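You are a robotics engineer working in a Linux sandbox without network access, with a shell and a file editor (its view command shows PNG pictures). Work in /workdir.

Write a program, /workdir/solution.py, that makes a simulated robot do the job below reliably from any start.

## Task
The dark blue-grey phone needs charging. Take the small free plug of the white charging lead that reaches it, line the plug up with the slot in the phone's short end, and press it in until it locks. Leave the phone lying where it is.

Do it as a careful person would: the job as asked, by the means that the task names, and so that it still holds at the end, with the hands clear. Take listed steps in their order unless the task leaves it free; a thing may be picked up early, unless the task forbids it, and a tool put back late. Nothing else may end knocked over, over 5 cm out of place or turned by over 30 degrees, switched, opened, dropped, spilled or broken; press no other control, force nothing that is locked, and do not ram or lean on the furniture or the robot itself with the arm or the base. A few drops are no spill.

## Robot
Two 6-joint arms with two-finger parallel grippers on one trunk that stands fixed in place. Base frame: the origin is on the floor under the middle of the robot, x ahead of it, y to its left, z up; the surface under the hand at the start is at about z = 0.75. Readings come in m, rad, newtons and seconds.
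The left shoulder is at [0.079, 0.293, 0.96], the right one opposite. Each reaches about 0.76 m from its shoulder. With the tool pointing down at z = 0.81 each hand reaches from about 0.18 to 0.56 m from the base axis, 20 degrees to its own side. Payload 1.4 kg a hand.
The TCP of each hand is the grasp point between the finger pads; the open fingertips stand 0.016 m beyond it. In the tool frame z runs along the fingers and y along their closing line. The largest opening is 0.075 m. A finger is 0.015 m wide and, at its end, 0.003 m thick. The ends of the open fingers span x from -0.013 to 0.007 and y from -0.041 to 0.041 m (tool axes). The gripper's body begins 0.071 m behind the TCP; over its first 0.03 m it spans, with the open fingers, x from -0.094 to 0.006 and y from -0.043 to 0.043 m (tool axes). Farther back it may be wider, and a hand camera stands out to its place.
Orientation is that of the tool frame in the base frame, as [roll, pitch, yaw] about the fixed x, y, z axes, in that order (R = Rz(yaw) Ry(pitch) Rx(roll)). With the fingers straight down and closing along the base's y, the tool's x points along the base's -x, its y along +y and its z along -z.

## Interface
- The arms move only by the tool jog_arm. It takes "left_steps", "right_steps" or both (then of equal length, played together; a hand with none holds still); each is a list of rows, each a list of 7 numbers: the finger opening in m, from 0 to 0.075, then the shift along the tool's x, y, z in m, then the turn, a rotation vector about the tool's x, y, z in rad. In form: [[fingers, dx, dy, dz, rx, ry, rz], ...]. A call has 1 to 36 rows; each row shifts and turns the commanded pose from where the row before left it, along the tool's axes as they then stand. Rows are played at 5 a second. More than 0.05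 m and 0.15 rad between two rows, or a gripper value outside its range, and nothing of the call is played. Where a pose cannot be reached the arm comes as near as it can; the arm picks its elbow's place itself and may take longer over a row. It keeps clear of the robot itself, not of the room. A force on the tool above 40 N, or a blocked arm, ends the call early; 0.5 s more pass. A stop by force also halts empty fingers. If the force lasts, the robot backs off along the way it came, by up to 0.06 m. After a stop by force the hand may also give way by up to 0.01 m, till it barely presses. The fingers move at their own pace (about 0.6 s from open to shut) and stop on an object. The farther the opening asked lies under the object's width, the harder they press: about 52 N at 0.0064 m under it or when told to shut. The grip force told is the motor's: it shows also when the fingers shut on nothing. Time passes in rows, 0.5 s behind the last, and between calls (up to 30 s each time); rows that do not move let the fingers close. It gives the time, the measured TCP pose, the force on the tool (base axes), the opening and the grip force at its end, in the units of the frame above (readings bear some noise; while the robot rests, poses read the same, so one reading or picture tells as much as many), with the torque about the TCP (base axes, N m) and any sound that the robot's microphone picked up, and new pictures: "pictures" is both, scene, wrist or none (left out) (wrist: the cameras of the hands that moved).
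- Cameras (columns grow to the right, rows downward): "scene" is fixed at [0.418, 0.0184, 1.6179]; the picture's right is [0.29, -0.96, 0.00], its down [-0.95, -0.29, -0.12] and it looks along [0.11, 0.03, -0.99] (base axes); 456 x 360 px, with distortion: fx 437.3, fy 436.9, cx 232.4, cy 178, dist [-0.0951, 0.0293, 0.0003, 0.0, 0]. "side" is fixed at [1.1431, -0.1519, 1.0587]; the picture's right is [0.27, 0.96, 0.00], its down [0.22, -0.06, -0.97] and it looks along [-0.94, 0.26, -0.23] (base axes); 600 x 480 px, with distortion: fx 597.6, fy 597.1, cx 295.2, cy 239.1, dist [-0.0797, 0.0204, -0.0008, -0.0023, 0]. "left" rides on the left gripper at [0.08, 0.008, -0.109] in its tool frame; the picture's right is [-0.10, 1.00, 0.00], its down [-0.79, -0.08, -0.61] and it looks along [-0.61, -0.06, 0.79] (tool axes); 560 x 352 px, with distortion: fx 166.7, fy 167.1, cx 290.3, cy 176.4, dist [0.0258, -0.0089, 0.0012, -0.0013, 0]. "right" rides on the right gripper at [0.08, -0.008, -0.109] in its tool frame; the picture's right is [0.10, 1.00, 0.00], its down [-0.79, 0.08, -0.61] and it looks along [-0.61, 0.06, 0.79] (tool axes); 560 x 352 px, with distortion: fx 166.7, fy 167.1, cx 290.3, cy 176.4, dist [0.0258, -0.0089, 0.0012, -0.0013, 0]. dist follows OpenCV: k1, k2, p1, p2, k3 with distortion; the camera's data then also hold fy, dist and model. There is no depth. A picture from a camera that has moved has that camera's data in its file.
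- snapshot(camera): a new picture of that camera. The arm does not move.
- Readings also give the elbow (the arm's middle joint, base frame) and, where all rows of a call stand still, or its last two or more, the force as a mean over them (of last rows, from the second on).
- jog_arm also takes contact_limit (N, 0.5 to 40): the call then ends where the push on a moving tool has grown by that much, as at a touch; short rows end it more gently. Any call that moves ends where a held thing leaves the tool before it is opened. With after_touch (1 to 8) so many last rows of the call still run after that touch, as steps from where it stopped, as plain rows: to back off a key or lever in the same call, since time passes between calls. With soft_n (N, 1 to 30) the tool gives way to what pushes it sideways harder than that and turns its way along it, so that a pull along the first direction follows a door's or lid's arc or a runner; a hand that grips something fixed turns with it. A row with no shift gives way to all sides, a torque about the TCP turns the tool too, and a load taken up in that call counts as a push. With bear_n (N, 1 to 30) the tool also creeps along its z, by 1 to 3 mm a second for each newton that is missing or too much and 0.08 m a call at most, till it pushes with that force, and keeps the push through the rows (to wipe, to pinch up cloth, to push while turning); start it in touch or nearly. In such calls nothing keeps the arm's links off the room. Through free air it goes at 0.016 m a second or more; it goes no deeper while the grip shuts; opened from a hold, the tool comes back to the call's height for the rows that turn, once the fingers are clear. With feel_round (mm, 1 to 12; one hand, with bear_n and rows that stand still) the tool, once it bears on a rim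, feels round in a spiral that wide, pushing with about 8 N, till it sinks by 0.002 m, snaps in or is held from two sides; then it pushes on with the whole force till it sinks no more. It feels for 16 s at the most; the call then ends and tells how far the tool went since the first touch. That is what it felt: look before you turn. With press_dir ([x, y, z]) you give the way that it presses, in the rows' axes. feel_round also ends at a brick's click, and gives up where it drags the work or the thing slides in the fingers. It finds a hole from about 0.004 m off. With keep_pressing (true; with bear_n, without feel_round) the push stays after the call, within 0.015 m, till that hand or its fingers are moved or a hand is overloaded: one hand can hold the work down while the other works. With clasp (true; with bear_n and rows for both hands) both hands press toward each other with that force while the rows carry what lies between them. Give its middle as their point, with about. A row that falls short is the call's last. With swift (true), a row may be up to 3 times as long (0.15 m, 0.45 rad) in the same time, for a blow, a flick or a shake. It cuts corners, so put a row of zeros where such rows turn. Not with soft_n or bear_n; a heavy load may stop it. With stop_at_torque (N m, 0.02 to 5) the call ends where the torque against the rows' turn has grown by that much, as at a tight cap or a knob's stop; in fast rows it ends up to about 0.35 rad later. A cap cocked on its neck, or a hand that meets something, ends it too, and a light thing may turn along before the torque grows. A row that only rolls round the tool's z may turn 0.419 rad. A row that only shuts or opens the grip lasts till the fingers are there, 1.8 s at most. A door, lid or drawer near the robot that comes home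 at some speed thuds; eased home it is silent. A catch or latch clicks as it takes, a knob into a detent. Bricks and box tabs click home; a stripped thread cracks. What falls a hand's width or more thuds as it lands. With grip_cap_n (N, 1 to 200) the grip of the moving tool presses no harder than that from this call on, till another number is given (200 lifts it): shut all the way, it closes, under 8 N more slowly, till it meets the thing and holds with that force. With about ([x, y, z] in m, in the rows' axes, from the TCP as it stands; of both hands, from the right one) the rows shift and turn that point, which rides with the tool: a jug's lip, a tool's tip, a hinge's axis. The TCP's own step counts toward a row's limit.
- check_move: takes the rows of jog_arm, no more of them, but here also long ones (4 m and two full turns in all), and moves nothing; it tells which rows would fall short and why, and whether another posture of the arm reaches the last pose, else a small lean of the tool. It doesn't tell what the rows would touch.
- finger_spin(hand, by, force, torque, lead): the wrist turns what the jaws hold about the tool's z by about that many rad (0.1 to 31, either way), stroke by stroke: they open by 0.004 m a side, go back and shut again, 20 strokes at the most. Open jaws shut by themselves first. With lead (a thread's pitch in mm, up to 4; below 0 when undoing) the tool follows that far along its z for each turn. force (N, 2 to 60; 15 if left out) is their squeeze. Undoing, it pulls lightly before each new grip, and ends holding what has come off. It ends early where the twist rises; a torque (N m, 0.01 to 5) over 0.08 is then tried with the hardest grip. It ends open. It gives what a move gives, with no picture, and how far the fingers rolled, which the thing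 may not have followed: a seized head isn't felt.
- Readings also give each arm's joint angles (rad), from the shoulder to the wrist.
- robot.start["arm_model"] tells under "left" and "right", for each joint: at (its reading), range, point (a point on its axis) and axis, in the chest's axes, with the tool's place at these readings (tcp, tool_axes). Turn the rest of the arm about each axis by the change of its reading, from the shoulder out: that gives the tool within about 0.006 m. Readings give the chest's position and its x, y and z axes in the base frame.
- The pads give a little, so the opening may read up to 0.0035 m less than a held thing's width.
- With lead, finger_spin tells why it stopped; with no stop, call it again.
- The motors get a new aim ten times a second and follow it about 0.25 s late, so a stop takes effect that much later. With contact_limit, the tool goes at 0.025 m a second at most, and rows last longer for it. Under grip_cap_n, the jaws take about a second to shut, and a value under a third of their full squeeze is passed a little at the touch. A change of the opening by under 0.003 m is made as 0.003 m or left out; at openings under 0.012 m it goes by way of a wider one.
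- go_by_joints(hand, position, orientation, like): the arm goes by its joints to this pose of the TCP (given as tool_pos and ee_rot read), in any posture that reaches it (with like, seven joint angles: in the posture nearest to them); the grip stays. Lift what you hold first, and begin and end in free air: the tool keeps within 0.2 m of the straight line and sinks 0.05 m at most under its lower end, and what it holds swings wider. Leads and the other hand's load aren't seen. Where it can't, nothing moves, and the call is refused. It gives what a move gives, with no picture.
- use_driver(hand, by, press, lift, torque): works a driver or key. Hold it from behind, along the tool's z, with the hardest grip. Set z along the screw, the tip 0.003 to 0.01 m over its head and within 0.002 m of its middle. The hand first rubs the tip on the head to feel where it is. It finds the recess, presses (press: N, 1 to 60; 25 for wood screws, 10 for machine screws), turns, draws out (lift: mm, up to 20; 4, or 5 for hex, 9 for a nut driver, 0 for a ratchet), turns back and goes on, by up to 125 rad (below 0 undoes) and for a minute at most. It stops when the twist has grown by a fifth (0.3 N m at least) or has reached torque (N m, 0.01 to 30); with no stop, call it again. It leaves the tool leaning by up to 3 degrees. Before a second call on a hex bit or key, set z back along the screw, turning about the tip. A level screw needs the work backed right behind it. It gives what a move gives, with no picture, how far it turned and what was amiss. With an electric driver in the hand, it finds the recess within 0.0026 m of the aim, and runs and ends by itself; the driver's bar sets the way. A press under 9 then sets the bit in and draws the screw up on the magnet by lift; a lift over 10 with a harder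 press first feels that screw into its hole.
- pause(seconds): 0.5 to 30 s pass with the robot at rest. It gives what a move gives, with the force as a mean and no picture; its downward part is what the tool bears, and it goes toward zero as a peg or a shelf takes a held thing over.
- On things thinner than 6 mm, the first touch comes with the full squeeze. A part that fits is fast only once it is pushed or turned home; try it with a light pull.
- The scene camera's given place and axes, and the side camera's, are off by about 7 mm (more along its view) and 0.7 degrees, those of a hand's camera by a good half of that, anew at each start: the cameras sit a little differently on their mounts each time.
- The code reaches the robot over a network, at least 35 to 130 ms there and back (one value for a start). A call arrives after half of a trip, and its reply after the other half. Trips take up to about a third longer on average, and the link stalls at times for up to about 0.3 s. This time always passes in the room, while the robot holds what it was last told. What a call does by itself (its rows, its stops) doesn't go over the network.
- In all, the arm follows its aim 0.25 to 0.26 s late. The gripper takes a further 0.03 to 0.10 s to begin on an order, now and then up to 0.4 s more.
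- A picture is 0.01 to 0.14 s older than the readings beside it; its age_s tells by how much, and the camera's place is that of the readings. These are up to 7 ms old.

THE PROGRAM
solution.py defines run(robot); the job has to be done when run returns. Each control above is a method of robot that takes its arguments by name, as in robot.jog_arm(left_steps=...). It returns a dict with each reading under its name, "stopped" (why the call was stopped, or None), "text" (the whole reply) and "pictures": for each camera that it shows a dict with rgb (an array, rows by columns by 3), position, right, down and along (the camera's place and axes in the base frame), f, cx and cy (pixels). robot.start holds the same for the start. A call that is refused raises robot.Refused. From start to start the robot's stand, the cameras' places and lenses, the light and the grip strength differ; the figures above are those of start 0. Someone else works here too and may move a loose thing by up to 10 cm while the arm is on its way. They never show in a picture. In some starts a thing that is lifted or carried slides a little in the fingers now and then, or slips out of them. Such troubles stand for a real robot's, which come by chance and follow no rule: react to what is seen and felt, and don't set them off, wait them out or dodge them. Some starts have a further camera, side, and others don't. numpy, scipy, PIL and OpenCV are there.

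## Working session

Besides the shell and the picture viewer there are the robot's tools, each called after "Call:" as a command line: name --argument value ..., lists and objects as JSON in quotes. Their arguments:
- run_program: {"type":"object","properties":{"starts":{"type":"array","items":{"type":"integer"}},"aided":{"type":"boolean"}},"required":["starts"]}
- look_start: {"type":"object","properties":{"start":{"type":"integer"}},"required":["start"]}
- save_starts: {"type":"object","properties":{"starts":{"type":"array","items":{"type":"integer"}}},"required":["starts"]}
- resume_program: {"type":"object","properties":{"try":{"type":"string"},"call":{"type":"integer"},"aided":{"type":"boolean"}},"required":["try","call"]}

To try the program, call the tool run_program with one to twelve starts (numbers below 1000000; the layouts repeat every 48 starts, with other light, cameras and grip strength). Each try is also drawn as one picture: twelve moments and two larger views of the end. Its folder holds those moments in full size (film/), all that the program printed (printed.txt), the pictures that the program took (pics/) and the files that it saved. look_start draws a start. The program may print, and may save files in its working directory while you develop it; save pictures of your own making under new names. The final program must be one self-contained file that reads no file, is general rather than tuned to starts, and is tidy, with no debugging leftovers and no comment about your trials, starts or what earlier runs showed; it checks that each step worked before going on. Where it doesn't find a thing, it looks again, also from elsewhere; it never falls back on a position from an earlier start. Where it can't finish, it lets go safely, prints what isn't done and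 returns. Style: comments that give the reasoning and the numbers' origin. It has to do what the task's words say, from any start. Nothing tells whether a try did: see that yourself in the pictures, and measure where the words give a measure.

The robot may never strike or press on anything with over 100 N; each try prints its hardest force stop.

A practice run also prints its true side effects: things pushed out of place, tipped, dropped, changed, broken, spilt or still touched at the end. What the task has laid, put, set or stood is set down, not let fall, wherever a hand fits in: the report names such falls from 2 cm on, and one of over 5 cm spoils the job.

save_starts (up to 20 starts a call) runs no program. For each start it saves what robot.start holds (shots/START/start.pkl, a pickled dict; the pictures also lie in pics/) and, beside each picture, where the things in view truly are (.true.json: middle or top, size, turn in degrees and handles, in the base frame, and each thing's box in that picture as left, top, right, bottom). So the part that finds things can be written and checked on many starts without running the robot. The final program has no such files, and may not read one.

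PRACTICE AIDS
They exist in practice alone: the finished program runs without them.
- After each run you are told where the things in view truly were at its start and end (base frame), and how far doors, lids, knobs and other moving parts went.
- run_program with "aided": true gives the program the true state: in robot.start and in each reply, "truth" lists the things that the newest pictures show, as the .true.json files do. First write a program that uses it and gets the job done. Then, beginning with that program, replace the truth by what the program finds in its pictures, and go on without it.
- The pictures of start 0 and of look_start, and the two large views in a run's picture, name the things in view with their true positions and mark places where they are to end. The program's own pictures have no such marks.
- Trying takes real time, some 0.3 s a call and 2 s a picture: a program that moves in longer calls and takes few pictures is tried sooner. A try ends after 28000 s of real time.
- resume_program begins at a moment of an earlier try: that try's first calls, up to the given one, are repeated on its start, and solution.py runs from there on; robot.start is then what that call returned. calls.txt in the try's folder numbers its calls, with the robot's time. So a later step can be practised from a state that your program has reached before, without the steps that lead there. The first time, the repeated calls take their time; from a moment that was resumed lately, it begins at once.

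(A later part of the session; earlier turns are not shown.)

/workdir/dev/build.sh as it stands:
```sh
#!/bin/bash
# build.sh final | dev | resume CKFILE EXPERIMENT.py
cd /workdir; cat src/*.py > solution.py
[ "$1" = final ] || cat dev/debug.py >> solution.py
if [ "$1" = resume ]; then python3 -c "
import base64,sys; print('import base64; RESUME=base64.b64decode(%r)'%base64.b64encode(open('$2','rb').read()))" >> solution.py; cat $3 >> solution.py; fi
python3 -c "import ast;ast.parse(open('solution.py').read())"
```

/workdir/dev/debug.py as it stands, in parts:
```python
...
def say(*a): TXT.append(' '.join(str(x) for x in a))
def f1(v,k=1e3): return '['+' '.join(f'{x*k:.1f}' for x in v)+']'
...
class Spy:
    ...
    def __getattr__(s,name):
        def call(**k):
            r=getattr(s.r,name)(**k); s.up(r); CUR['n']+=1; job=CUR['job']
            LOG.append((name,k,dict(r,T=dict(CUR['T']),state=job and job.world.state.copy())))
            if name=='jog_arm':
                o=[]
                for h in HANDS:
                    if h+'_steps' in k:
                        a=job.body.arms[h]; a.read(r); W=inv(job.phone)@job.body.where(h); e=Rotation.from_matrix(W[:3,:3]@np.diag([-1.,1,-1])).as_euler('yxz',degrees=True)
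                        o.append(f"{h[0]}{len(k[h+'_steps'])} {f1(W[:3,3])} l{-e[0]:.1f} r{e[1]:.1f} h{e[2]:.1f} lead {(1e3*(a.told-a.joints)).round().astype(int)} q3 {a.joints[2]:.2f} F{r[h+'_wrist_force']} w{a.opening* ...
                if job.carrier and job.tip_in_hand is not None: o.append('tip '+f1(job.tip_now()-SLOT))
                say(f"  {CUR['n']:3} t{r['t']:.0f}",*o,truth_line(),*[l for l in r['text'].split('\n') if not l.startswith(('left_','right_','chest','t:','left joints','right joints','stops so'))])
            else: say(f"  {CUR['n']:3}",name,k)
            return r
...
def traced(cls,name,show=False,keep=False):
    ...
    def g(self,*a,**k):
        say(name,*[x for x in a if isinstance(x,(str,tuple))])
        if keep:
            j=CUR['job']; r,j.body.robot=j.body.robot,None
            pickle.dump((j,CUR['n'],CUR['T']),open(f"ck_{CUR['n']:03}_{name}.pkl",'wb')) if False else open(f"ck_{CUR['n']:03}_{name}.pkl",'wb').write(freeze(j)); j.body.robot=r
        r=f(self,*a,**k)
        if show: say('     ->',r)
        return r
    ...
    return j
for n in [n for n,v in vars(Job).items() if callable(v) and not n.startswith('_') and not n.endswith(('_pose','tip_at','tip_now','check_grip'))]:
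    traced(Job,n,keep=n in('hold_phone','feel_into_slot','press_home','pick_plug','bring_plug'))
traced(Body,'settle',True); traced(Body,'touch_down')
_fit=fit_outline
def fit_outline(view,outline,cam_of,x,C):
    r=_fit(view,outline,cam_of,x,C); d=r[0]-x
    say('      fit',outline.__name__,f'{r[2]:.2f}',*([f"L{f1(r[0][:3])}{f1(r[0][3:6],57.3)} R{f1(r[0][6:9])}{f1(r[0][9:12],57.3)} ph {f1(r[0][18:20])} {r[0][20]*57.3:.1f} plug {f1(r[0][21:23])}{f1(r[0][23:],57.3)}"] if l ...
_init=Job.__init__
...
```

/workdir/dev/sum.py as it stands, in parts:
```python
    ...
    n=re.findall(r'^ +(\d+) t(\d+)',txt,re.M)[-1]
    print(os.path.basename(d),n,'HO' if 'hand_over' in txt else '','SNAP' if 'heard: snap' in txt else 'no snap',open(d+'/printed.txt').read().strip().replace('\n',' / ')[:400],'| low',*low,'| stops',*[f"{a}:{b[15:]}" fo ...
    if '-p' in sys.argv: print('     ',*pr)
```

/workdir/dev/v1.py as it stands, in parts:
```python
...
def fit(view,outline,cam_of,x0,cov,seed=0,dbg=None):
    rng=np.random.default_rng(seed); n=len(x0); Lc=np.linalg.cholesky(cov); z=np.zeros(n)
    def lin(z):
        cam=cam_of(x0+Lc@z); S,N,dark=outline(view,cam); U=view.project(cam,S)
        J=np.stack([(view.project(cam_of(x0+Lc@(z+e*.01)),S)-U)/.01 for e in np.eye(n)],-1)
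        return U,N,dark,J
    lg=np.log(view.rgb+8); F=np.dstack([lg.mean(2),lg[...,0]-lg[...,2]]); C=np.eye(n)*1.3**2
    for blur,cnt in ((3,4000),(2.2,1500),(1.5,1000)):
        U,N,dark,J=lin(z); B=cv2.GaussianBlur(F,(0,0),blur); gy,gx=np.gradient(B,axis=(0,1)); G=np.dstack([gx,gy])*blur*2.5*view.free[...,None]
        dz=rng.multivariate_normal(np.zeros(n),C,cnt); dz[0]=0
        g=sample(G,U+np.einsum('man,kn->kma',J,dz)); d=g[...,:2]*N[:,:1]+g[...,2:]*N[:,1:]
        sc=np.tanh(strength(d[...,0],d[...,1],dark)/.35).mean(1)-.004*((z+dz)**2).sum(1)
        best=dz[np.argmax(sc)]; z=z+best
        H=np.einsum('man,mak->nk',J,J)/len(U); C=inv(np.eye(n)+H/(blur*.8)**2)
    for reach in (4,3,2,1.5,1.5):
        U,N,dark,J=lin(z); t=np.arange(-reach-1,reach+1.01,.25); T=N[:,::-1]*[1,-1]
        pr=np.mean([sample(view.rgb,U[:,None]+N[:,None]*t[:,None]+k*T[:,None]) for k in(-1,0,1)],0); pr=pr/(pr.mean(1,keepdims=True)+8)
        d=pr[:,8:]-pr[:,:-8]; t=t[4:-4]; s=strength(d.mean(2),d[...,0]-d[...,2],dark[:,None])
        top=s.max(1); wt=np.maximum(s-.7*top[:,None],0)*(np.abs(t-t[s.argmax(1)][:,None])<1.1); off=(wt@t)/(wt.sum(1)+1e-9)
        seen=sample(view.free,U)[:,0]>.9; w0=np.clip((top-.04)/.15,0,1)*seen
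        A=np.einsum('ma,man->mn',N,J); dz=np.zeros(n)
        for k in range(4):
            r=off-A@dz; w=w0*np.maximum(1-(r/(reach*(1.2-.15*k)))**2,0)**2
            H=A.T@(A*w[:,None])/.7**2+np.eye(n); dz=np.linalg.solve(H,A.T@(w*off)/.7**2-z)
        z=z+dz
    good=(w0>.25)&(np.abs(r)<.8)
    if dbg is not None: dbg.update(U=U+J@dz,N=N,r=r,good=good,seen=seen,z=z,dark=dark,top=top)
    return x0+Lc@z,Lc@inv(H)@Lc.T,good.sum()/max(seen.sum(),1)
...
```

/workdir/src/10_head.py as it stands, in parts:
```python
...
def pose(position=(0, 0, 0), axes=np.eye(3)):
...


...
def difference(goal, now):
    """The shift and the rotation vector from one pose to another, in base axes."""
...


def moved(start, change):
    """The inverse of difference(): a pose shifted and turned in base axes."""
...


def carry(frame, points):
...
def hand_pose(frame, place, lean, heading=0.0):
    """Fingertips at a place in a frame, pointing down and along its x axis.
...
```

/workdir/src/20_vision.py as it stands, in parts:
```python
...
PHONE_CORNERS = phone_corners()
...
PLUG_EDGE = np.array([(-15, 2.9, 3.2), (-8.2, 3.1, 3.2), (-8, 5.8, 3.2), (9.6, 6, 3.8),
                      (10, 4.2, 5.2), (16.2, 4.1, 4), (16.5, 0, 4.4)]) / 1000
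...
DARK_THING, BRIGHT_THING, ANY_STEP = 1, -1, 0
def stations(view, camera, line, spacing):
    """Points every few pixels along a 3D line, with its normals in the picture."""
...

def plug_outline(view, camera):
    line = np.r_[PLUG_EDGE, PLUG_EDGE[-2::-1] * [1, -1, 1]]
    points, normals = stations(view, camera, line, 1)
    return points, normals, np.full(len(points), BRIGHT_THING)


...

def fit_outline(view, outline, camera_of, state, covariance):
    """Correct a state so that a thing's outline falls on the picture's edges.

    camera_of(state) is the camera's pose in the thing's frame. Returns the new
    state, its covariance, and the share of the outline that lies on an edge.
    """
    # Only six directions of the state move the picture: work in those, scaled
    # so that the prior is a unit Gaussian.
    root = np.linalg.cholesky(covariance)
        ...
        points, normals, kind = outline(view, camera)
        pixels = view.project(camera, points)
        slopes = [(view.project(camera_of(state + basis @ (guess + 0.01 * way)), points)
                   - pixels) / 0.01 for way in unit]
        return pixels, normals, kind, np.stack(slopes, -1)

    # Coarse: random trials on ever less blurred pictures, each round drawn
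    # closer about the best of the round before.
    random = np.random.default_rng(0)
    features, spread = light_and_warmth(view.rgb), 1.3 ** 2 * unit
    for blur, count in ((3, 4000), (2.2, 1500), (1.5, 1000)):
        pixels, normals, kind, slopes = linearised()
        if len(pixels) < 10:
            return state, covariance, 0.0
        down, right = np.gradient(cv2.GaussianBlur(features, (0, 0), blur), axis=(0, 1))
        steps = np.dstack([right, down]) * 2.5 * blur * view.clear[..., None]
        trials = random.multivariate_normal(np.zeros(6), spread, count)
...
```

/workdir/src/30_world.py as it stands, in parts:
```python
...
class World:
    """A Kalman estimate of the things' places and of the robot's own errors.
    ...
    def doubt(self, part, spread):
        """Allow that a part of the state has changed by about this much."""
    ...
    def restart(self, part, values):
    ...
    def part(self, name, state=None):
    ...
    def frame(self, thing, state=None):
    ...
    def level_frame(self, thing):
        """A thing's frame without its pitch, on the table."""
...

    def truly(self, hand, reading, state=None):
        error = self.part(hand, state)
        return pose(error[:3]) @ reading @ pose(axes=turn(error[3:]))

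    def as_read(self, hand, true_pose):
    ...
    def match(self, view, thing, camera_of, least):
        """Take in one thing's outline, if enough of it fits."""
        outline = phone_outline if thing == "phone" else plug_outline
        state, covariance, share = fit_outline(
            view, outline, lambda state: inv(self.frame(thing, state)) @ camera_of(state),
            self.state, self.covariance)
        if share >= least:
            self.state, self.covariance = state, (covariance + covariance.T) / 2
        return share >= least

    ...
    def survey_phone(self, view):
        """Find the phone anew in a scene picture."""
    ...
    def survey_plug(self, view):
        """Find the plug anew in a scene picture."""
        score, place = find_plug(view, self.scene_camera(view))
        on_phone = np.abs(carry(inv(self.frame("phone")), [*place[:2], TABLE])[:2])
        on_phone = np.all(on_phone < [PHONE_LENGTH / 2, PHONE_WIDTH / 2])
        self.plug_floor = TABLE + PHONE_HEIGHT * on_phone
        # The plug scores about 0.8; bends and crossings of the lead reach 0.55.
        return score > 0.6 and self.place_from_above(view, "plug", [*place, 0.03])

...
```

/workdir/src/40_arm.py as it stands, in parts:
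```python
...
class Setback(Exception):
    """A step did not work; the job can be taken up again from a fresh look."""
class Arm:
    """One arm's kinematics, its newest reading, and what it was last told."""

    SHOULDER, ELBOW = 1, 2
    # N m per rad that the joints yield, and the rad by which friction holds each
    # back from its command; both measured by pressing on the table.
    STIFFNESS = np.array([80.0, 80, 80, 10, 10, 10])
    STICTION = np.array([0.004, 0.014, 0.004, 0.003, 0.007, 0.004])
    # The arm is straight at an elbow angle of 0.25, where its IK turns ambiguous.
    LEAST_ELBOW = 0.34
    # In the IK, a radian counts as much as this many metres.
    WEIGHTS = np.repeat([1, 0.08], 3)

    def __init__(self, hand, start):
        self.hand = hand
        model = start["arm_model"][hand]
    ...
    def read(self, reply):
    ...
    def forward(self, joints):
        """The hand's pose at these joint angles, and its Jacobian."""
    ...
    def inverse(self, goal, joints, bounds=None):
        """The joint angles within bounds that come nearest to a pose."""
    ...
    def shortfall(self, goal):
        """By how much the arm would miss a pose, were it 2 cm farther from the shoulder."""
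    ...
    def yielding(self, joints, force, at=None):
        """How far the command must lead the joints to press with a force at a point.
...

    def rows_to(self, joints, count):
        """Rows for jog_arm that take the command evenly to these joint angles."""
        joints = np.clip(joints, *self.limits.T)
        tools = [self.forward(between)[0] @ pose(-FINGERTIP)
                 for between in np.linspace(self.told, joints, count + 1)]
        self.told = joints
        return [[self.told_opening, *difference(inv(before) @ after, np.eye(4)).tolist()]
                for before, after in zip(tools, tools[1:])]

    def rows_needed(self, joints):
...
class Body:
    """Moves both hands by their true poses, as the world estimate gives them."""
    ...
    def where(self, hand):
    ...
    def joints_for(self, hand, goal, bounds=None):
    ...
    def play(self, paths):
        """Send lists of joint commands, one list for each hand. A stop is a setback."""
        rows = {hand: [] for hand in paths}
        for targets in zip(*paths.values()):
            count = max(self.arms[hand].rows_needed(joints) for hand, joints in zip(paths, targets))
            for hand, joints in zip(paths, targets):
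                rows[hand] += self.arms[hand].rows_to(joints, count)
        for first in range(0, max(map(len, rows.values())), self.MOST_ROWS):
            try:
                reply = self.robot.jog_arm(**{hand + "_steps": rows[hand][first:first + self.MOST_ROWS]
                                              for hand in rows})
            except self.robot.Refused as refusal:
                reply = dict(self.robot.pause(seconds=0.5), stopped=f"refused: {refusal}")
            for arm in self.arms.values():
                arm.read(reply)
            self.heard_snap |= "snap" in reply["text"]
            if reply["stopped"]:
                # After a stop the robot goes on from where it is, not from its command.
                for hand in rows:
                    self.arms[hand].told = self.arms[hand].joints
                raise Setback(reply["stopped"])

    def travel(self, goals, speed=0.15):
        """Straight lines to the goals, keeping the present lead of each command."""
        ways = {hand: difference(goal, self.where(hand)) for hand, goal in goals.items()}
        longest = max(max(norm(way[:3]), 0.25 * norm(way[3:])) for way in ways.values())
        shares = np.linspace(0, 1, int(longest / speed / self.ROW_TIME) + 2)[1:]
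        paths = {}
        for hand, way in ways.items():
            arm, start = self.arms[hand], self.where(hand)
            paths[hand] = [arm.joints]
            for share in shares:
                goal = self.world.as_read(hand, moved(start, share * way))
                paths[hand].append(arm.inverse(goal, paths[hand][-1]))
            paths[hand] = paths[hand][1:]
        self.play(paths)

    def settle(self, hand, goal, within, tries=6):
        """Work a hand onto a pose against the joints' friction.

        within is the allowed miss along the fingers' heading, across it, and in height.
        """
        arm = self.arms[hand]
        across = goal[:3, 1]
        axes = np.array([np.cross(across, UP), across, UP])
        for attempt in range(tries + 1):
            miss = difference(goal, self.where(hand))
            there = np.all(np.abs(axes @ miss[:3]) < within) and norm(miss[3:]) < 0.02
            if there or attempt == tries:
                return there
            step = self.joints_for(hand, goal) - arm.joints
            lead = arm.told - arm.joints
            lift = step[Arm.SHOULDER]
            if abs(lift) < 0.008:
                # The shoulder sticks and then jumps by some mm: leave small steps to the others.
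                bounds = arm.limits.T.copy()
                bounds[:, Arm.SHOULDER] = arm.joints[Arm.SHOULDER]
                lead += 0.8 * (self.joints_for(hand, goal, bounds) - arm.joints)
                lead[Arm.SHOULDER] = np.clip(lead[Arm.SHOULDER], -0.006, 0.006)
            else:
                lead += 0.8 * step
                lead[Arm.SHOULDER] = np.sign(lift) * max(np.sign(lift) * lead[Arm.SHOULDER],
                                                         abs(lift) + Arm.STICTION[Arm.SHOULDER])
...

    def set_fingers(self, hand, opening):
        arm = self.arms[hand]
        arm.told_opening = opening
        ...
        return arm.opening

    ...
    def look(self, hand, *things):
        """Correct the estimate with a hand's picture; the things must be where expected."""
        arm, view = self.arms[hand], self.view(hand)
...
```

```bash
cd /workdir
python3 - <<'E'
import re
s=open('src/20_vision.py').read()
s=s.replace("def fit_outline(view, outline, camera_of, state, covariance):","def fit_outline(view, outline, camera_of, state, covariance, seed=0):")
s=s.replace("np.random.default_rng(0)","np.random.default_rng(seed)")
s=s.replace('''def plug_outline(view, camera):
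    line = np.r_[PLUG_EDGE, PLUG_EDGE[-2::-1] * [1, -1, 1]]
    points, normals = stations(view, camera, line, 1)
    return points, normals, np.full(len(points), BRIGHT_THING)
''','''def plug_outline(view, camera, edge=PLUG_EDGE):
    points, normals = stations(view, camera, np.r_[edge, edge[-2::-1] * [1, -1, 1]], 1)
    return points, normals, np.full(len(points), BRIGHT_THING)


def plug_body_outline(view, camera):
    """The plug without its metal tip, which may be hidden in the slot."""
    points, normals, kind = plug_outline(view, camera)
    body = points[:, 0] < PLUG_TIP[0] - METAL_LENGTH
    return points[body], normals[body], kind[body]
''').replace("def plug_outline(view, camera, edge=PLUG_EDGE):\n    points, normals = stations(view, camera, np.r_[edge, edge[-2::-1] * [1, -1, 1]], 1)","def plug_outline(view, camera):\n    line = np.r_[PLUG_EDGE, PLUG_EDGE[-2::-1] * [1, -1, 1]]\n    points, normals = stations(view, camera, line, 1)")
open('src/20_vision.py','w').write(s)

s=open('src/30_world.py').read()
s=s.replace('''        outline = phone_outline if thing == "phone" else plug_outline
        state, covariance, share = fit_outline(
            view, outline, lambda state: inv(self.frame(thing, state)) @ camera_of(state),
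            self.state, self.covariance)
''','''        if thing == "phone":
            outline = phone_outline
        else:
            outline = plug_body_outline if self.plug_depth() > -0.003 else plug_outline
        # The coarse search is random and can lock on a wrong edge: take the best of four.
        fits = [fit_outline(view, outline, lambda state: inv(self.frame(thing, state)) @ camera_of(state),
                            self.state, self.covariance, seed) for seed in range(4)]
        state, covariance, share = max(fits, key=lambda fit: fit[2])
''')
s=s.replace('''    def truly(self, hand, reading, state=None):''','''    def plug_depth(self):
        """How far the plug's tip is inside the slot; minus infinity unless it is lined up with it."""
        plug = inv(self.frame("phone")) @ self.frame("plug")
        depth, aside, _ = carry(plug, PLUG_TIP) - SLOT
        lined_up = abs(aside) < 0.006 and plug[0, 0] > np.cos(np.radians(20))
        return depth if lined_up and depth < 2 * METAL_LENGTH else -np.inf

    def truly(self, hand, reading, state=None):''')
s=s.replace('''        on_phone = np.all(on_phone < [PHONE_LENGTH / 2, PHONE_WIDTH / 2])
''','''        on_phone = np.all(on_phone < [PHONE_LENGTH / 2 - 0.003, PHONE_WIDTH / 2])
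''')
open('src/30_world.py','w').write(s)

s=open('src/40_arm.py').read()
s=s.replace("STICTION = np.array([0.004, 0.014, 0.004, 0.003, 0.007, 0.004])","STICTION = np.array([0.004, 0.013, 0.005, 0.005, 0.006, 0.004])")
s=s.replace('''    def rows_to(self, joints, count):''','''    def overcoming(self, step):
        """How far the command must lead the joints for them to make this step against friction."""
        lead = np.clip(self.told - self.joints, -self.STICTION - 0.012, self.STICTION + 0.012)
        way = np.sign(step)
        return np.where(np.abs(step) > 0.003, way * np.maximum(way * lead, self.STICTION), lead)

    def rows_to(self, joints, count):''')
s=s.replace('''        rows = {hand: [] for hand in paths}
        for targets''','''        # Near full stretch the elbow swings far for a small step and needs time to come to rest.
        if any(path[-1][Arm.ELBOW] < 0.9 for path in paths.values()):
            paths = {hand: [*path, *3 * [path[-1]]] for hand, path in paths.items()}
        rows = {hand: [] for hand in paths}
        for targets''')
a=s.index("    def travel(self"); b=s.index("    def set_fingers")
s=s[:a]+'''    def travel(self, goals, speed=0.15):
        """Take hands to their goals in straight lines."""
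        ways = {hand: difference(goal, self.where(hand)) for hand, goal in goals.items()}
        longest = max(max(norm(way[:3]), 0.25 * norm(way[3:])) for way in ways.values())
        shares = np.linspace(0, 1, int(longest / speed / self.ROW_TIME) + 2)[1:]
        paths = {hand: [] for hand in goals}
        for hand, way in ways.items():
            arm = self.arms[hand]
            start, joints = self.where(hand), arm.joints
            for share in shares:
                goal = self.world.as_read(hand, moved(start, share * way))
                before, joints = joints, arm.inverse(goal, joints)
                paths[hand].append(joints + arm.overcoming((joints - before) * len(shares)))
        self.play(paths)

    def settle(self, hand, goal, within, tries=6):
        """Work a hand onto a pose against the joints' friction.

        within is the allowed miss along the fingers' heading, across it, and in height.
        """
        arm = self.arms[hand]
        across = goal[:3, 1]
        axes = np.array([np.cross(across, UP), across, UP])
        for _ in range(tries):
            miss = difference(goal, self.where(hand))
            if np.all(np.abs(axes @ miss[:3]) < within) and norm(miss[3:]) < 0.02:
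                return
            step = self.joints_for(hand, goal) - arm.joints
            if abs(step[Arm.SHOULDER]) < 0.008:
                # The shoulder sticks and then jumps by some mm: leave small steps to the others.
                bounds = arm.limits.T.copy()
                bounds[:, Arm.SHOULDER] = arm.joints[Arm.SHOULDER]
                step = self.joints_for(hand, goal, bounds) - arm.joints
            # What a joint has not made good stays in its lead, so the misses add up till it moves.
            self.play({hand: [arm.joints + 0.8 * step + arm.overcoming(step)]})

    def touch_down(self, hand, goal):
        """Lower a hand from just above the table until it rests there."""
        arm = self.arms[hand]
        joints = self.joints_for(hand, pose(-0.002 * UP) @ goal)
        pressing = joints + arm.overcoming(joints - arm.joints) + arm.yielding(joints, -0.7 * UP)
        # About 1.5 cm/s: a faster touch on the hard table jolts the arm into a force stop.
        self.play({hand: np.linspace(arm.told, pressing, 8)[1:]})

    def relax(self, hand):
        """Stop pressing, and stay."""
        arm = self.arms[hand]
        self.play({hand: np.linspace(arm.told, arm.joints, 2 * arm.rows_needed(arm.joints))[1:]})

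'''+s[b:]
s=s.replace('''        """Correct the estimate with a hand's picture; the things must be where expected."""''','''        """Correct the estimate with a hand's picture. Returns the things that were found."""''')
open('src/40_arm.py','w').write(s)
E
cat > src/50_job.py <<'E'
# ---------------------------------------------------------------- the job

# The lean of the tool, in degrees. More lean gives more reach, but from about 50
# on the hand's camera touches the table.
LEAN = 44.0
# The fingers take the plug this far behind its tip: on the body, and far enough
# back to stay clear of the phone when the plug is home.
GRIP_BEHIND_TIP = 0.019
# Where the phone is held, from its middle towards the camera end: on the last of
# the straight sides, past the buttons and as far as can be from the other hand.
HOLD_AT = 0.054
# The height at which hand and camera clear the phone, and a slip of the plug is harmless.
CARRY_HEIGHT = 0.035
# The plug meets the slot turned by this many degrees, corner first.
SLANT = 10.0
ATTEMPTS = 8


class Job:
    def __init__(self, robot):
        self.world = World()
        self.body = Body(robot, self.world)
        self.plug_hand = self.phone_hand = None
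        # Which hand holds the plug, and the pose of the plug's tip in that hand.
        self.carrier = self.tip_in_hand = None
        # The joint angles at which the phone is held.
        self.hold = None

    # -------- poses

    @property
    def phone(self):
        return self.world.frame("phone")

    @property
    def near_side(self):
        """1 if the phone's y axis points towards the robot, else -1."""
        return -np.sign(self.phone[0, 1])

    def grip_pose(self, hand, height=0.0):
        """Where a hand takes the plug as it lies now, or a pose above that."""
        lean = LEAN
        if hand == self.plug_hand:
            # Lean with the plug's nose, so that the plug is level at the usual lean.
            lean += np.clip(np.degrees(self.world.part("plug")[3]), -2, 4)
        place = [PLUG_TIP[0] - GRIP_BEHIND_TIP, 0, self.world.plug_floor - TABLE + height]
        return hand_pose(self.world.level_frame("plug"), place, lean)

    def hold_pose(self, height=0.0, aside=0.0):
        return hand_pose(self.phone, [HOLD_AT, aside, height], LEAN, 180)

    def tip_at(self, offset, heading=0.0, pitch=0.0):
        """The pose of the carrying hand that puts the plug's tip so far from the slot."""
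        axes = Rotation.from_euler("yz", [-pitch, heading], degrees=True).as_matrix()
        return self.phone @ pose(SLOT + offset, axes) @ inv(self.tip_in_hand)

    def tip_now(self):
        """The carried plug's tip as seen from the slot, in the phone's axes."""
        return (inv(self.phone) @ self.body.where(self.carrier) @ self.tip_in_hand)[:3, 3] - SLOT

    def waiting_pose(self):
        """Where the plug is carried to: before the slot, or to a spot that both arms reach."""
        side = self.near_side
        if self.carrier == self.plug_hand:
            return self.tip_at([-0.025, 0, CARRY_HEIGHT - SLOT[2]], -SLANT * side)
        return hand_pose(self.phone, [-0.05, 0.08 * side, CARRY_HEIGHT], LEAN, -75 * side)

    # -------- looking

    def raise_hand(self, hand, height=0.06):
        goal = self.body.where(hand)
        if goal[2, 3] < TABLE + 0.7 * height:
            goal[2, 3] = TABLE + height
            self.body.travel({hand: goal}, 0.06)

    def park(self, spread=0.0):
        """Take the hands up and out to the sides, clear of the work and of the scene camera's view."""
        goals = {}
        for hand, side in zip(HANDS, (1, -1)):
            self.raise_hand(hand)
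            place = [0.34, side * (0.27 + spread), TABLE + 0.17]
            goals[hand] = hand_pose(np.eye(4), place, 25, -15 * side)
        self.body.travel(goals)

    def survey(self):
        """Find phone and plug from above, and share out the work between the hands."""
        for spread in (0.0, 0.07):
            self.park(spread)
            view = self.body.view("scene")
            if self.world.survey_phone(view) and self.world.survey_plug(view):
                break
        else:
            raise Setback("the phone or the plug is not to be seen")
        at_slot = hand_pose(self.phone, SLOT - [GRIP_BEHIND_TIP, 0, 0], LEAN)
        self.plug_hand, self.phone_hand = sorted(
            HANDS, key=lambda hand: self.body.arms[hand].shortfall(at_slot))

    def find(self, hand, thing):
        """Look with a hand for a thing. The phone always helps to tell where the hand is."""
        if thing not in self.body.look(hand, *dict.fromkeys(["phone", thing])):
            raise Setback(f"the {thing} is not where it was seen")

    def hover_over_plug(self, hand):
        """Two looks from different heights, which also tell how the plug is tipped."""
        body, plug = self.body, self.world.level_frame("plug")
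        # The first is steep, where the phone's back mirrors least, and from so far
        # back that all the phone shows: the picture begins 5.5 cm behind the fingertips.
        corners = carry(inv(plug) @ self.phone, PHONE_CORNERS)
        back = np.clip(-corners[:, 0].min() - 0.055, 0, 0.07)
        body.arms[hand].told_opening = WIDE_OPEN
        body.travel({hand: hand_pose(plug, [-back, 0, 0.07], 28)})
        self.find(hand, "plug")
        body.arms[hand].told_opening = 0.036
        body.travel({hand: self.grip_pose(hand, 0.05)}, 0.08)
        self.find(hand, "plug")

    # -------- the plug

    def grip_plug(self, hand):
        body = self.body
        body.travel({hand: self.grip_pose(hand, 0.012)}, 0.04)
        body.settle(hand, self.grip_pose(hand, 0.010), [0.002, 0.003, 0.005], 2)
        body.touch_down(hand, self.grip_pose(hand))
        body.settle(hand, self.grip_pose(hand, -0.0005), [0.0015, 0.003, 0.0025], 5)
        body.set_fingers(hand, 0.0)
        # The fingers centre the plug and turn it their way; the rest stays as it lay.
        tip = inv(body.where(hand)) @ self.world.frame("plug") @ pose(PLUG_TIP)
        ahead = tip[:3, 0] * [1, 0, 1] / norm(tip[[0, 2], 0])
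        axes = np.c_[ahead, [0, 1, 0], np.cross(ahead, [0, 1, 0])]
        self.carrier, self.tip_in_hand = hand, pose(tip[:3, 3] * [1, 0, 1], axes)
        self.check_grip()

    def check_grip(self):
        # The pads give by up to 3.5 mm; on the sleeve or on edge they would shut to 7 mm.
        if not PLUG_WIDTH - 0.0035 < self.body.arms[self.carrier].opening < PLUG_WIDTH + 0.001:
            raise Setback("the fingers do not hold the plug by its body")

    def carry_plug(self):
        body, hand = self.body, self.carrier
        if self.world.plug_depth() > -0.003:
            # The tip may still be in the mouth of the slot.
            body.travel({hand: self.tip_at([-0.012, 0, 0.001])}, 0.02)
        self.raise_hand(hand, CARRY_HEIGHT + self.world.plug_floor - TABLE)
        self.check_grip()
        body.travel({hand: self.waiting_pose()}, 0.08)
        self.check_grip()

    def lay_plug(self):
        """Set the plug down under the hand, and let go of it."""
        body, hand = self.body, self.carrier
        goal = body.where(hand)
        if goal[2, 3] > TABLE + 0.015:
            goal[2, 3] = TABLE + 0.012
            body.travel({hand: goal}, 0.04)
        goal[2, 3] = TABLE - 0.002
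        body.touch_down(hand, goal)
        self.let_go_of_plug()

    def let_go_of_plug(self):
        hand = self.carrier
        self.body.relax(hand)
        self.body.set_fingers(hand, 0.036)
        self.carrier = None
        self.raise_hand(hand, 0.05)

    # -------- the phone

    def hold_phone(self):
        """Take the phone by its sides at the camera end, and press it on the table."""
        body, hand = self.body, self.phone_hand
        arm, aside = body.arms[hand], 0.0
        arm.told_opening = WIDE_OPEN
        body.travel({hand: self.hold_pose(0.07)})
        self.find(hand, "phone")
        for _ in range(4):
            body.travel({hand: self.hold_pose(0.03, aside)}, 0.06)
            self.find(hand, "phone")
            # The open fingers clear the phone by only 1.5 mm a side.
            body.travel({hand: self.hold_pose(0.016, aside)}, 0.04)
            body.settle(hand, self.hold_pose(0.014, aside), [0.003, 0.0006, 0.003])
            body.touch_down(hand, self.hold_pose(0, aside))
            landed = (inv(self.phone) @ body.where(hand))[:3, 3]
            if landed[2] < PHONE_HEIGHT / 2:
                break
            # A finger stands on the phone's rim: aim off against the drift next time.
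            aside = np.clip(aside - landed[1], -0.003, 0.003)
        opening = body.set_fingers(hand, 0.0)
        self.hold = arm.joints
        if abs(opening - PHONE_WIDTH + 0.001) > 0.003:
            raise Setback("the fingers do not hold the phone by its sides")
        body.play({hand: np.linspace(arm.told, self.holding(np.zeros(3)), 7)[1:]})
        # The grip has shifted the phone a little.
        self.world.doubt("phone", [0.002, 0.002, 0.02])

    def holding(self, push):
        """The command with which the phone is held against a push at its slot.

        The arms are far too soft to stand against a push unaided. The hand bears on
        the table with 11 N, whose friction takes a good part; it answers the rest.
        """
        arm = self.body.arms[self.phone_hand]
        slot = carry(self.phone, SLOT) - self.world.part(self.phone_hand)[:3]
        return (self.hold + arm.yielding(self.hold, -11 * UP)
                + arm.yielding(self.hold, -0.6 * push * [1, 1, 0], slot))

    def let_go_of_phone(self):
        hand = self.phone_hand
        self.body.relax(hand)
        self.body.set_fingers(hand, WIDE_OPEN)
        self.hold = None
        self.raise_hand(hand)

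    # -------- plugging in

    def press(self, *stages):
        """Go through stages of (rows, heading, pitch, force), the plug's tip staying where it is.

        Heading, pitch and force are in the phone's frame.
        """
        body, tip = self.body, self.tip_now()
        arm = body.arms[self.plug_hand]
        paths = {hand: [body.arms[hand].told] for hand in HANDS}
        for rows, heading, pitch, force in stages:
            joints = body.joints_for(self.plug_hand, self.tip_at(tip, heading, pitch))
            push = self.phone[:3, :3] @ force
            at = carry(arm.forward(joints)[0], self.tip_in_hand[:3, 3])
            ends = {self.plug_hand: joints + arm.yielding(joints, push, at),
                    self.phone_hand: self.holding(push)}
            for hand, end in ends.items():
                paths[hand] += list(np.linspace(paths[hand][-1], end, rows + 1)[1:])
        body.play({hand: path[1:] for hand, path in paths.items()})
        self.check_grip()

    def feel_into_slot(self):
        """Hook a corner of the tip into the slot, then swing the plug straight.

        The slot leaves a straight tip under 0.5 mm of play, finer than these arms
        can aim. A corner drops in from anywhere along the slot.
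        """
        body, hand, side = self.body, self.plug_hand, self.near_side
        slant, aside = -SLANT * side, -0.003 * side
        self.find(hand, "phone")
        body.travel({hand: self.tip_at([-0.007, aside, 0.009], slant, -2)}, 0.04)
        body.touch_down(hand, self.tip_at([-0.006, aside, -0.001], slant, -2))
        for gap in (0.003, -0.002):
            body.settle(hand, self.tip_at([-gap, aside, -0.002], slant, -2), [0.002, 0.001, 0.003], 4)
        # With the fingertips on the table, pitching takes the tip across the slot's height.
        self.press((2, slant, -2, (3, 0, -3)), (3, slant, -2, (7, 0, -3)))
        self.press((6, slant, 5, (7, 0, -3)), (3, slant, 2, (7, 0, -3)))
        # Slide the corner to the slot's end: the whole tip is then before the slot.
        for sideways in (2, 4, 5):
            self.press((3, slant, 1, (4, sideways * side, 0)))
        # The arms' give alone moves the reading by up to 6 mm here.
        if abs(self.tip_now()[1]) > 0.009:
            raise Setback("the plug slid past the slot")
        self.press((3, slant / 2, 1, (7, 3 * side, 0)), (4, 0, 1, (7, 3 * side, 0)))
        self.press((3, 0, 0, (10, 0, 0)))

    def press_home(self):
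        """Push until the plug snaps in; if it sticks, rock it a little under the push."""
        self.body.heard_snap = False
        push = (20, 0, 0)
        rocking = [(3, heading, pitch, push) for heading, pitch in ((0, 3), (0, -3), (3, 0), (-3, 0), (0, 0))]
        for stages in ([(10, 0, 0, push), (2, 0, 0, push)], rocking):
            if not self.body.heard_snap:
                self.press(*stages)
        self.press((8, 0, 0, (0, 0, 0)))

    def seated(self):
        """Whether the plug lies home, by the newest look and by ear."""
        depth = self.world.plug_depth()
        # The catch begins about half way in, and the pictures tell depth to about 1 mm.
        return depth > (METAL_LENGTH / 2 if self.body.heard_snap else METAL_LENGTH - 0.0012)

    def attempt(self):
        """Take the job from however things lie to its end."""
        self.survey()
        if self.body.arms[self.plug_hand].shortfall(self.grip_pose(self.plug_hand)) > max(
                0.001, self.body.arms[self.phone_hand].shortfall(self.grip_pose(self.phone_hand))):
            self.hover_over_plug(self.phone_hand)
            self.grip_plug(self.phone_hand)
            self.carry_plug()
            self.lay_plug()
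            self.survey()
        hand = self.plug_hand
        self.hover_over_plug(hand)
        if self.seated():
            return
        if self.world.plug_depth() > 0.0015:
            # It sticks in the slot, which has lined it up: grip it afresh and press on.
            self.hold_phone()
            self.world.doubt("plug", [0.002, 0.002, 0.02, 0.0])
            self.find(hand, "plug")
            self.grip_plug(hand)
        else:
            self.grip_plug(hand)
            self.carry_plug()
            self.hold_phone()
            self.feel_into_slot()
        self.press_home()
        self.let_go_of_plug()
        self.let_go_of_phone()
        if not self.body.heard_snap:
            raise Setback("the plug has not locked")
        self.survey()
        if not self.seated():
            raise Setback("the plug is not in the slot")

    def let_go(self):
        """After a setback: set the plug down, release the phone, and doubt the hands' errors."""
        if self.carrier:
            in_air = self.body.where(self.carrier)[2, 3] > TABLE + 0.02
            if in_air and self.body.arms[self.carrier].opening > 0.002:
                self.body.travel({self.carrier: self.waiting_pose()}, 0.08)
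                self.lay_plug()
            else:
                self.let_go_of_plug()
        if self.hold is not None:
            self.let_go_of_phone()
        for hand in HANDS:
            self.raise_hand(hand)
            self.world.restart(hand, 0.0)


def run(robot):
    job, trouble = Job(robot), None
    for _ in range(ATTEMPTS):
        try:
            if trouble:
                job.let_go()
            job.attempt()
            trouble = None
            break
        except Setback as setback:
            trouble = str(setback)
            print("Setback:", trouble)
    for _ in range(3):
        try:
            job.let_go()
            job.park()
            break
        except Setback as setback:
            print("Setback while clearing the hands:", setback)
    print(f"Not done: the plug is not locked in the phone ({trouble})." if trouble else "Plugged in.")
E
python3 - <<'E'
s=open('/workdir/dev/debug.py').read()
s=s.replace("def fit_outline(view,outline,cam_of,x,C):\n    r=_fit(view,outline,cam_of,x,C); d=r[0]-x\n    say('      fit',outline.__name__,f'{r[2]:.2f}',","BEST=[]\ndef fit_outline(view,outline,cam_of,x,C,seed=0):\n    r0=_fit(view,outline,cam_of,x,C,seed)\n    if seed==0: BEST.clear()\n    BEST.append(r0)\n    if len(x)>6 and seed<3: return r0\n    r=max(BEST,key=lambda f:f[2])\n    say('      fit',outline.__name__,f'{r[2]:.2f}',f'{min(b[2] for b in BEST):.2f}',f\"depth {CUR['job'].world.plug_depth()*1e3:.1f}\",").replace("else [f1(r[0])])); return r","else [f1(r[0])])); return r0")
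s=s.replace("'tip_now','check_grip')","'tip_now','check_grip','holding','find')").replace("'pick_plug','bring_plug'","'grip_plug','carry_plug'").replace("traced(Body,'settle',True)","traced(Body,'settle'); traced(Job,'seated',True)").replace("f1(job.tip_now()-SLOT)","f1(job.tip_now())")
s=s.replace("say(name,*[x for x in a if isinstance(x,(str,tuple))])","say(name,*[str(x).replace('np.float64','') for x in a if isinstance(x,(str,tuple))])")
open('/workdir/dev/debug.py','w').write(s)
s=open('/workdir/dev/sum.py').read()
s=s.replace("'HO' if 'hand_over' in txt","'HO' if 'lay_plug' in txt").replace("fit (\\w\\w)\\w+","fit (\\w\\w)\\w+")
open('/workdir/dev/sum.py','w').write(s)
E
dev/build.sh dev
```

```text
(no output)
```

Call:
run_program --starts '[0,1,3,6,7,8]' --aided true

```text
start 0: the program ran to its end; ended at 120 s after 67 calls; force stops 0; side effects: none; picture: runs/031_start0/film.png
truly, at the start (base frame, m): phone lead plug middle [0.64, 0.13, 0.753], turned -90.0 degrees; phone middle [0.58, 0.063, 0.754], turned 180.0 degrees
truly, at the end (base frame, m): phone lead plug middle [0.579, -0.016, 0.754], turned 0.0 degrees; phone middle [0.579, 0.067, 0.754], turned 180.0 degrees; ink pad middle [0.584, -0.398, 0.757], turned -94.0 degrees; ink pad lid middle [0.66, -0.403, 0.753], turned to 179.5 degrees (shut 0.0, open 180.0); storage box lid middle [0.737, 0.416, 0.827], turned to 182.3 degrees (shut 0.0, open 182.0)
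truly, parts that move: ink pad lid turns from 0 (shut) to 180 (open) degrees: 179.5 at the start, 179.5 to 179.5 on the way, 179.5 at the end; storage box lid turns from 0 (shut) to 182 (open) degrees: 182.3 at the start, 182.3 to 182.3 on the way, 182.3 at the end
Plugged in.

start 1: the program ran to its end; ended at 82 s after 55 calls; force stops 0; side effects: none; picture: runs/031_start1/film.png
truly, at the start (base frame, m): phone lead plug middle [0.59, 0.03, 0.753], turned -90.0 degrees; phone middle [0.53, -0.037, 0.754], turned 180.0 degrees; storage box lid middle [0.687, 0.316, 0.827], turned to 182.3 degrees (shut 0.0, open 182.0); ink pad middle [0.534, -0.498, 0.757], turned -94.0 degrees
truly, at the end (base frame, m): phone lead plug middle [0.532, -0.114, 0.754], turned 2.0 degrees; phone middle [0.529, -0.031, 0.754], turned -178.0 degrees; ink pad middle [0.534, -0.498, 0.757], turned -94.0 degrees; storage box lid middle [0.687, 0.316, 0.827], turned to 182.3 degrees (shut 0.0, open 182.0); ink pad lid middle [0.61, -0.503, 0.753], turned to 179.5 degrees (shut 0.0, open 180.0); storage box middle [0.678, 0.461, 0.798], turned -87.0 degrees
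truly, parts that move: storage box lid turns from 0 (shut) to 182 (open) degrees: 182.3 at the start, 182.3 to 182.3 on the way, 182.3 at the end; ink pad lid turns from 0 (shut) to 180 (open) degrees: 179.5 at the start, 179.5 to 179.5 on the way, 179.5 at the end; black pen button slides from 0 (shut) to 7 (open) mm: -0 at the start, -0 to -0 on the way, -0 at the end
Plugged in.

start 3: the program ran to its end; ended at 77 s after 50 calls; force stops 0; side effects: none; picture: runs/031_start3/film.png
truly, at the start (base frame, m): phone lead plug middle [0.54, 0.08, 0.753], turned -90.0 degrees; phone middle [0.48, 0.013, 0.754], turned 180.0 degrees; storage box lid middle [0.637, 0.366, 0.827], turned to 182.3 degrees (shut 0.0, open 182.0)
truly, at the end (base frame, m): phone lead plug middle [0.48, -0.066, 0.754], turned 1.0 degrees; phone middle [0.478, 0.017, 0.754], turned -179.0 degrees; ink pad middle [0.484, -0.448, 0.757], turned -94.0 degrees; storage box lid middle [0.637, 0.366, 0.827], turned to 182.3 degrees (shut 0.0, open 182.0); ink pad lid middle [0.56, -0.453, 0.753], turned to 179.5 degrees (shut 0.0, open 180.0); storage box middle [0.628, 0.511, 0.798], turned -87.0 degrees; rubber stamp middle [0.7, -0.43, 0.789], turned -82.0 degrees
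truly, parts that move: storage box lid turns from 0 (shut) to 182 (open) degrees: 182.3 at the start, 182.3 to 182.3 on the way, 182.3 at the end; ink pad lid turns from 0 (shut) to 180 (open) degrees: 179.5 at the start, 179.5 to 179.5 on the way, 179.5 at the end
Plugged in.

start 6: the program ran to its end; ended at 97 s after 60 calls; force stops 0; side effects: none; picture: runs/031_start6/film.png
truly, at the start (base frame, m): phone lead plug middle [0.59, 0.03, 0.753], turned -90.0 degrees; phone middle [0.53, -0.037, 0.754], turned 180.0 degrees; ink pad middle [0.534, -0.498, 0.757], turned -94.0 degrees
truly, at the end (base frame, m): phone lead plug middle [0.529, -0.115, 0.754], turned 0.0 degrees; phone middle [0.528, -0.032, 0.754], turned -180.0 degrees; ink pad middle [0.534, -0.498, 0.757], turned -94.0 degrees; storage box lid middle [0.687, 0.316, 0.827], turned to 182.3 degrees (shut 0.0, open 182.0); ink pad lid middle [0.61, -0.503, 0.753], turned to 179.5 degrees (shut 0.0, open 180.0); storage box middle [0.678, 0.461, 0.798], turned -87.0 degrees
truly, parts that move: storage box lid turns from 0 (shut) to 182 (open) degrees: 182.3 at the start, 182.3 to 182.3 on the way, 182.3 at the end; ink pad lid turns from 0 (shut) to 180 (open) degrees: 179.5 at the start, 179.5 to 179.5 on the way, 179.5 at the end
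Setback: the plug is not where it was seen
Plugged in.

start 7: the program ran to its end; ended at 231 s after 154 calls; force stops 3, the hardest at 40 N; side effects: none; picture: runs/031_start7/film.png
truly, at the start (base frame, m): phone lead plug middle [0.64, 0.08, 0.753], turned -90.0 degrees; phone middle [0.58, 0.013, 0.754], turned 180.0 degrees; storage box lid middle [0.737, 0.366, 0.827], turned to 182.3 degrees (shut 0.0, open 182.0)
truly, at the end (base frame, m): phone lead plug middle [0.564, -0.099, 0.754], turned -35.0 degrees; phone middle [0.58, 0.013, 0.754], turned 180.0 degrees; ink pad middle [0.584, -0.448, 0.757], turned -94.0 degrees; ink pad lid middle [0.66, -0.453, 0.753], turned to 179.5 degrees (shut 0.0, open 180.0); storage box lid middle [0.737, 0.366, 0.827], turned to 182.3 degrees (shut 0.0, open 182.0)
truly, parts that move: storage box lid turns from 0 (shut) to 182 (open) degrees: 182.3 at the start, 182.3 to 182.3 on the way, 182.3 at the end; ink pad lid turns from 0 (shut) to 180 (open) degrees: 179.5 at the start, 179.5 to 179.5 on the way, 179.5 at the end
Setback: the phone is not where it was seen
Setback: stopped in row 3 (left hand): the force on the tool passed its limit at 40 N (the readings are from after the stop); the commanded pose is now the measured one
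Setback: stopped in row 1 (left hand): the force on the tool passed its limit at 40 N (the readings are from after the stop); the commanded pose is now the measured one
Setback: stopped in row 5 (left hand): the force on the tool passed its limit at 40 N (the readings are from after the stop); the commanded pose is now the measured one
Setback: the phone is not where it was seen
Setback: the phone is not where it was seen
Setback: the fingers do not hold the phone by its sides
Setback: the phone is not where it was seen
Not done: the plug is not locked in the phone (the phone is not where it was seen).

start 8: the program ran to its end; ended at 168 s after 108 calls; force stops 0; side effects: none; picture: runs/031_start8/film.png
truly, at the start (base frame, m): phone lead plug middle [0.54, 0.08, 0.753], turned -90.0 degrees; phone middle [0.48, 0.013, 0.754], turned 180.0 degrees; ink pad middle [0.484, -0.448, 0.757], turned -94.0 degrees; memo note middle [0.508, 0.693, 0.75], its own corners [[0.488, 0.643, 0.75], [0.558, 0.674, 0.75], [0.527, 0.743, 0.75], [0.457, 0.713, 0.75]], 100% lying open; storage box lid middle [0.637, 0.366, 0.827], turned to 182.3 degrees (shut 0.0, open 182.0); storage box middle [0.628, 0.511, 0.798], turned -87.0 degrees; gel pen middle [0.539, 0.708, 0.755], turned 113.0 degrees
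truly, at the end (base frame, m): phone lead plug middle [0.479, -0.063, 0.754], turned 1.0 degrees; phone middle [0.477, 0.02, 0.754], turned -178.0 degrees; ink pad middle [0.484, -0.448, 0.757], turned -94.0 degrees; storage box lid middle [0.637, 0.366, 0.827], turned to 182.3 degrees (shut 0.0, open 182.0); ink pad lid middle [0.56, -0.453, 0.753], turned to 179.5 degrees (shut 0.0, open 180.0); storage box middle [0.628, 0.511, 0.798], turned -87.0 degrees; rubber stamp middle [0.7, -0.43, 0.789], turned -82.0 degrees
truly, parts that move: storage box lid turns from 0 (shut) to 182 (open) degrees: 182.3 at the start, 182.3 to 182.3 on the way, 182.3 at the end; ink pad lid turns from 0 (shut) to 180 (open) degrees: 179.5 at the start, 179.5 to 179.5 on the way, 179.5 at the end
Setback: the plug has not locked
Setback: the plug has not locked
Plugged in.
```

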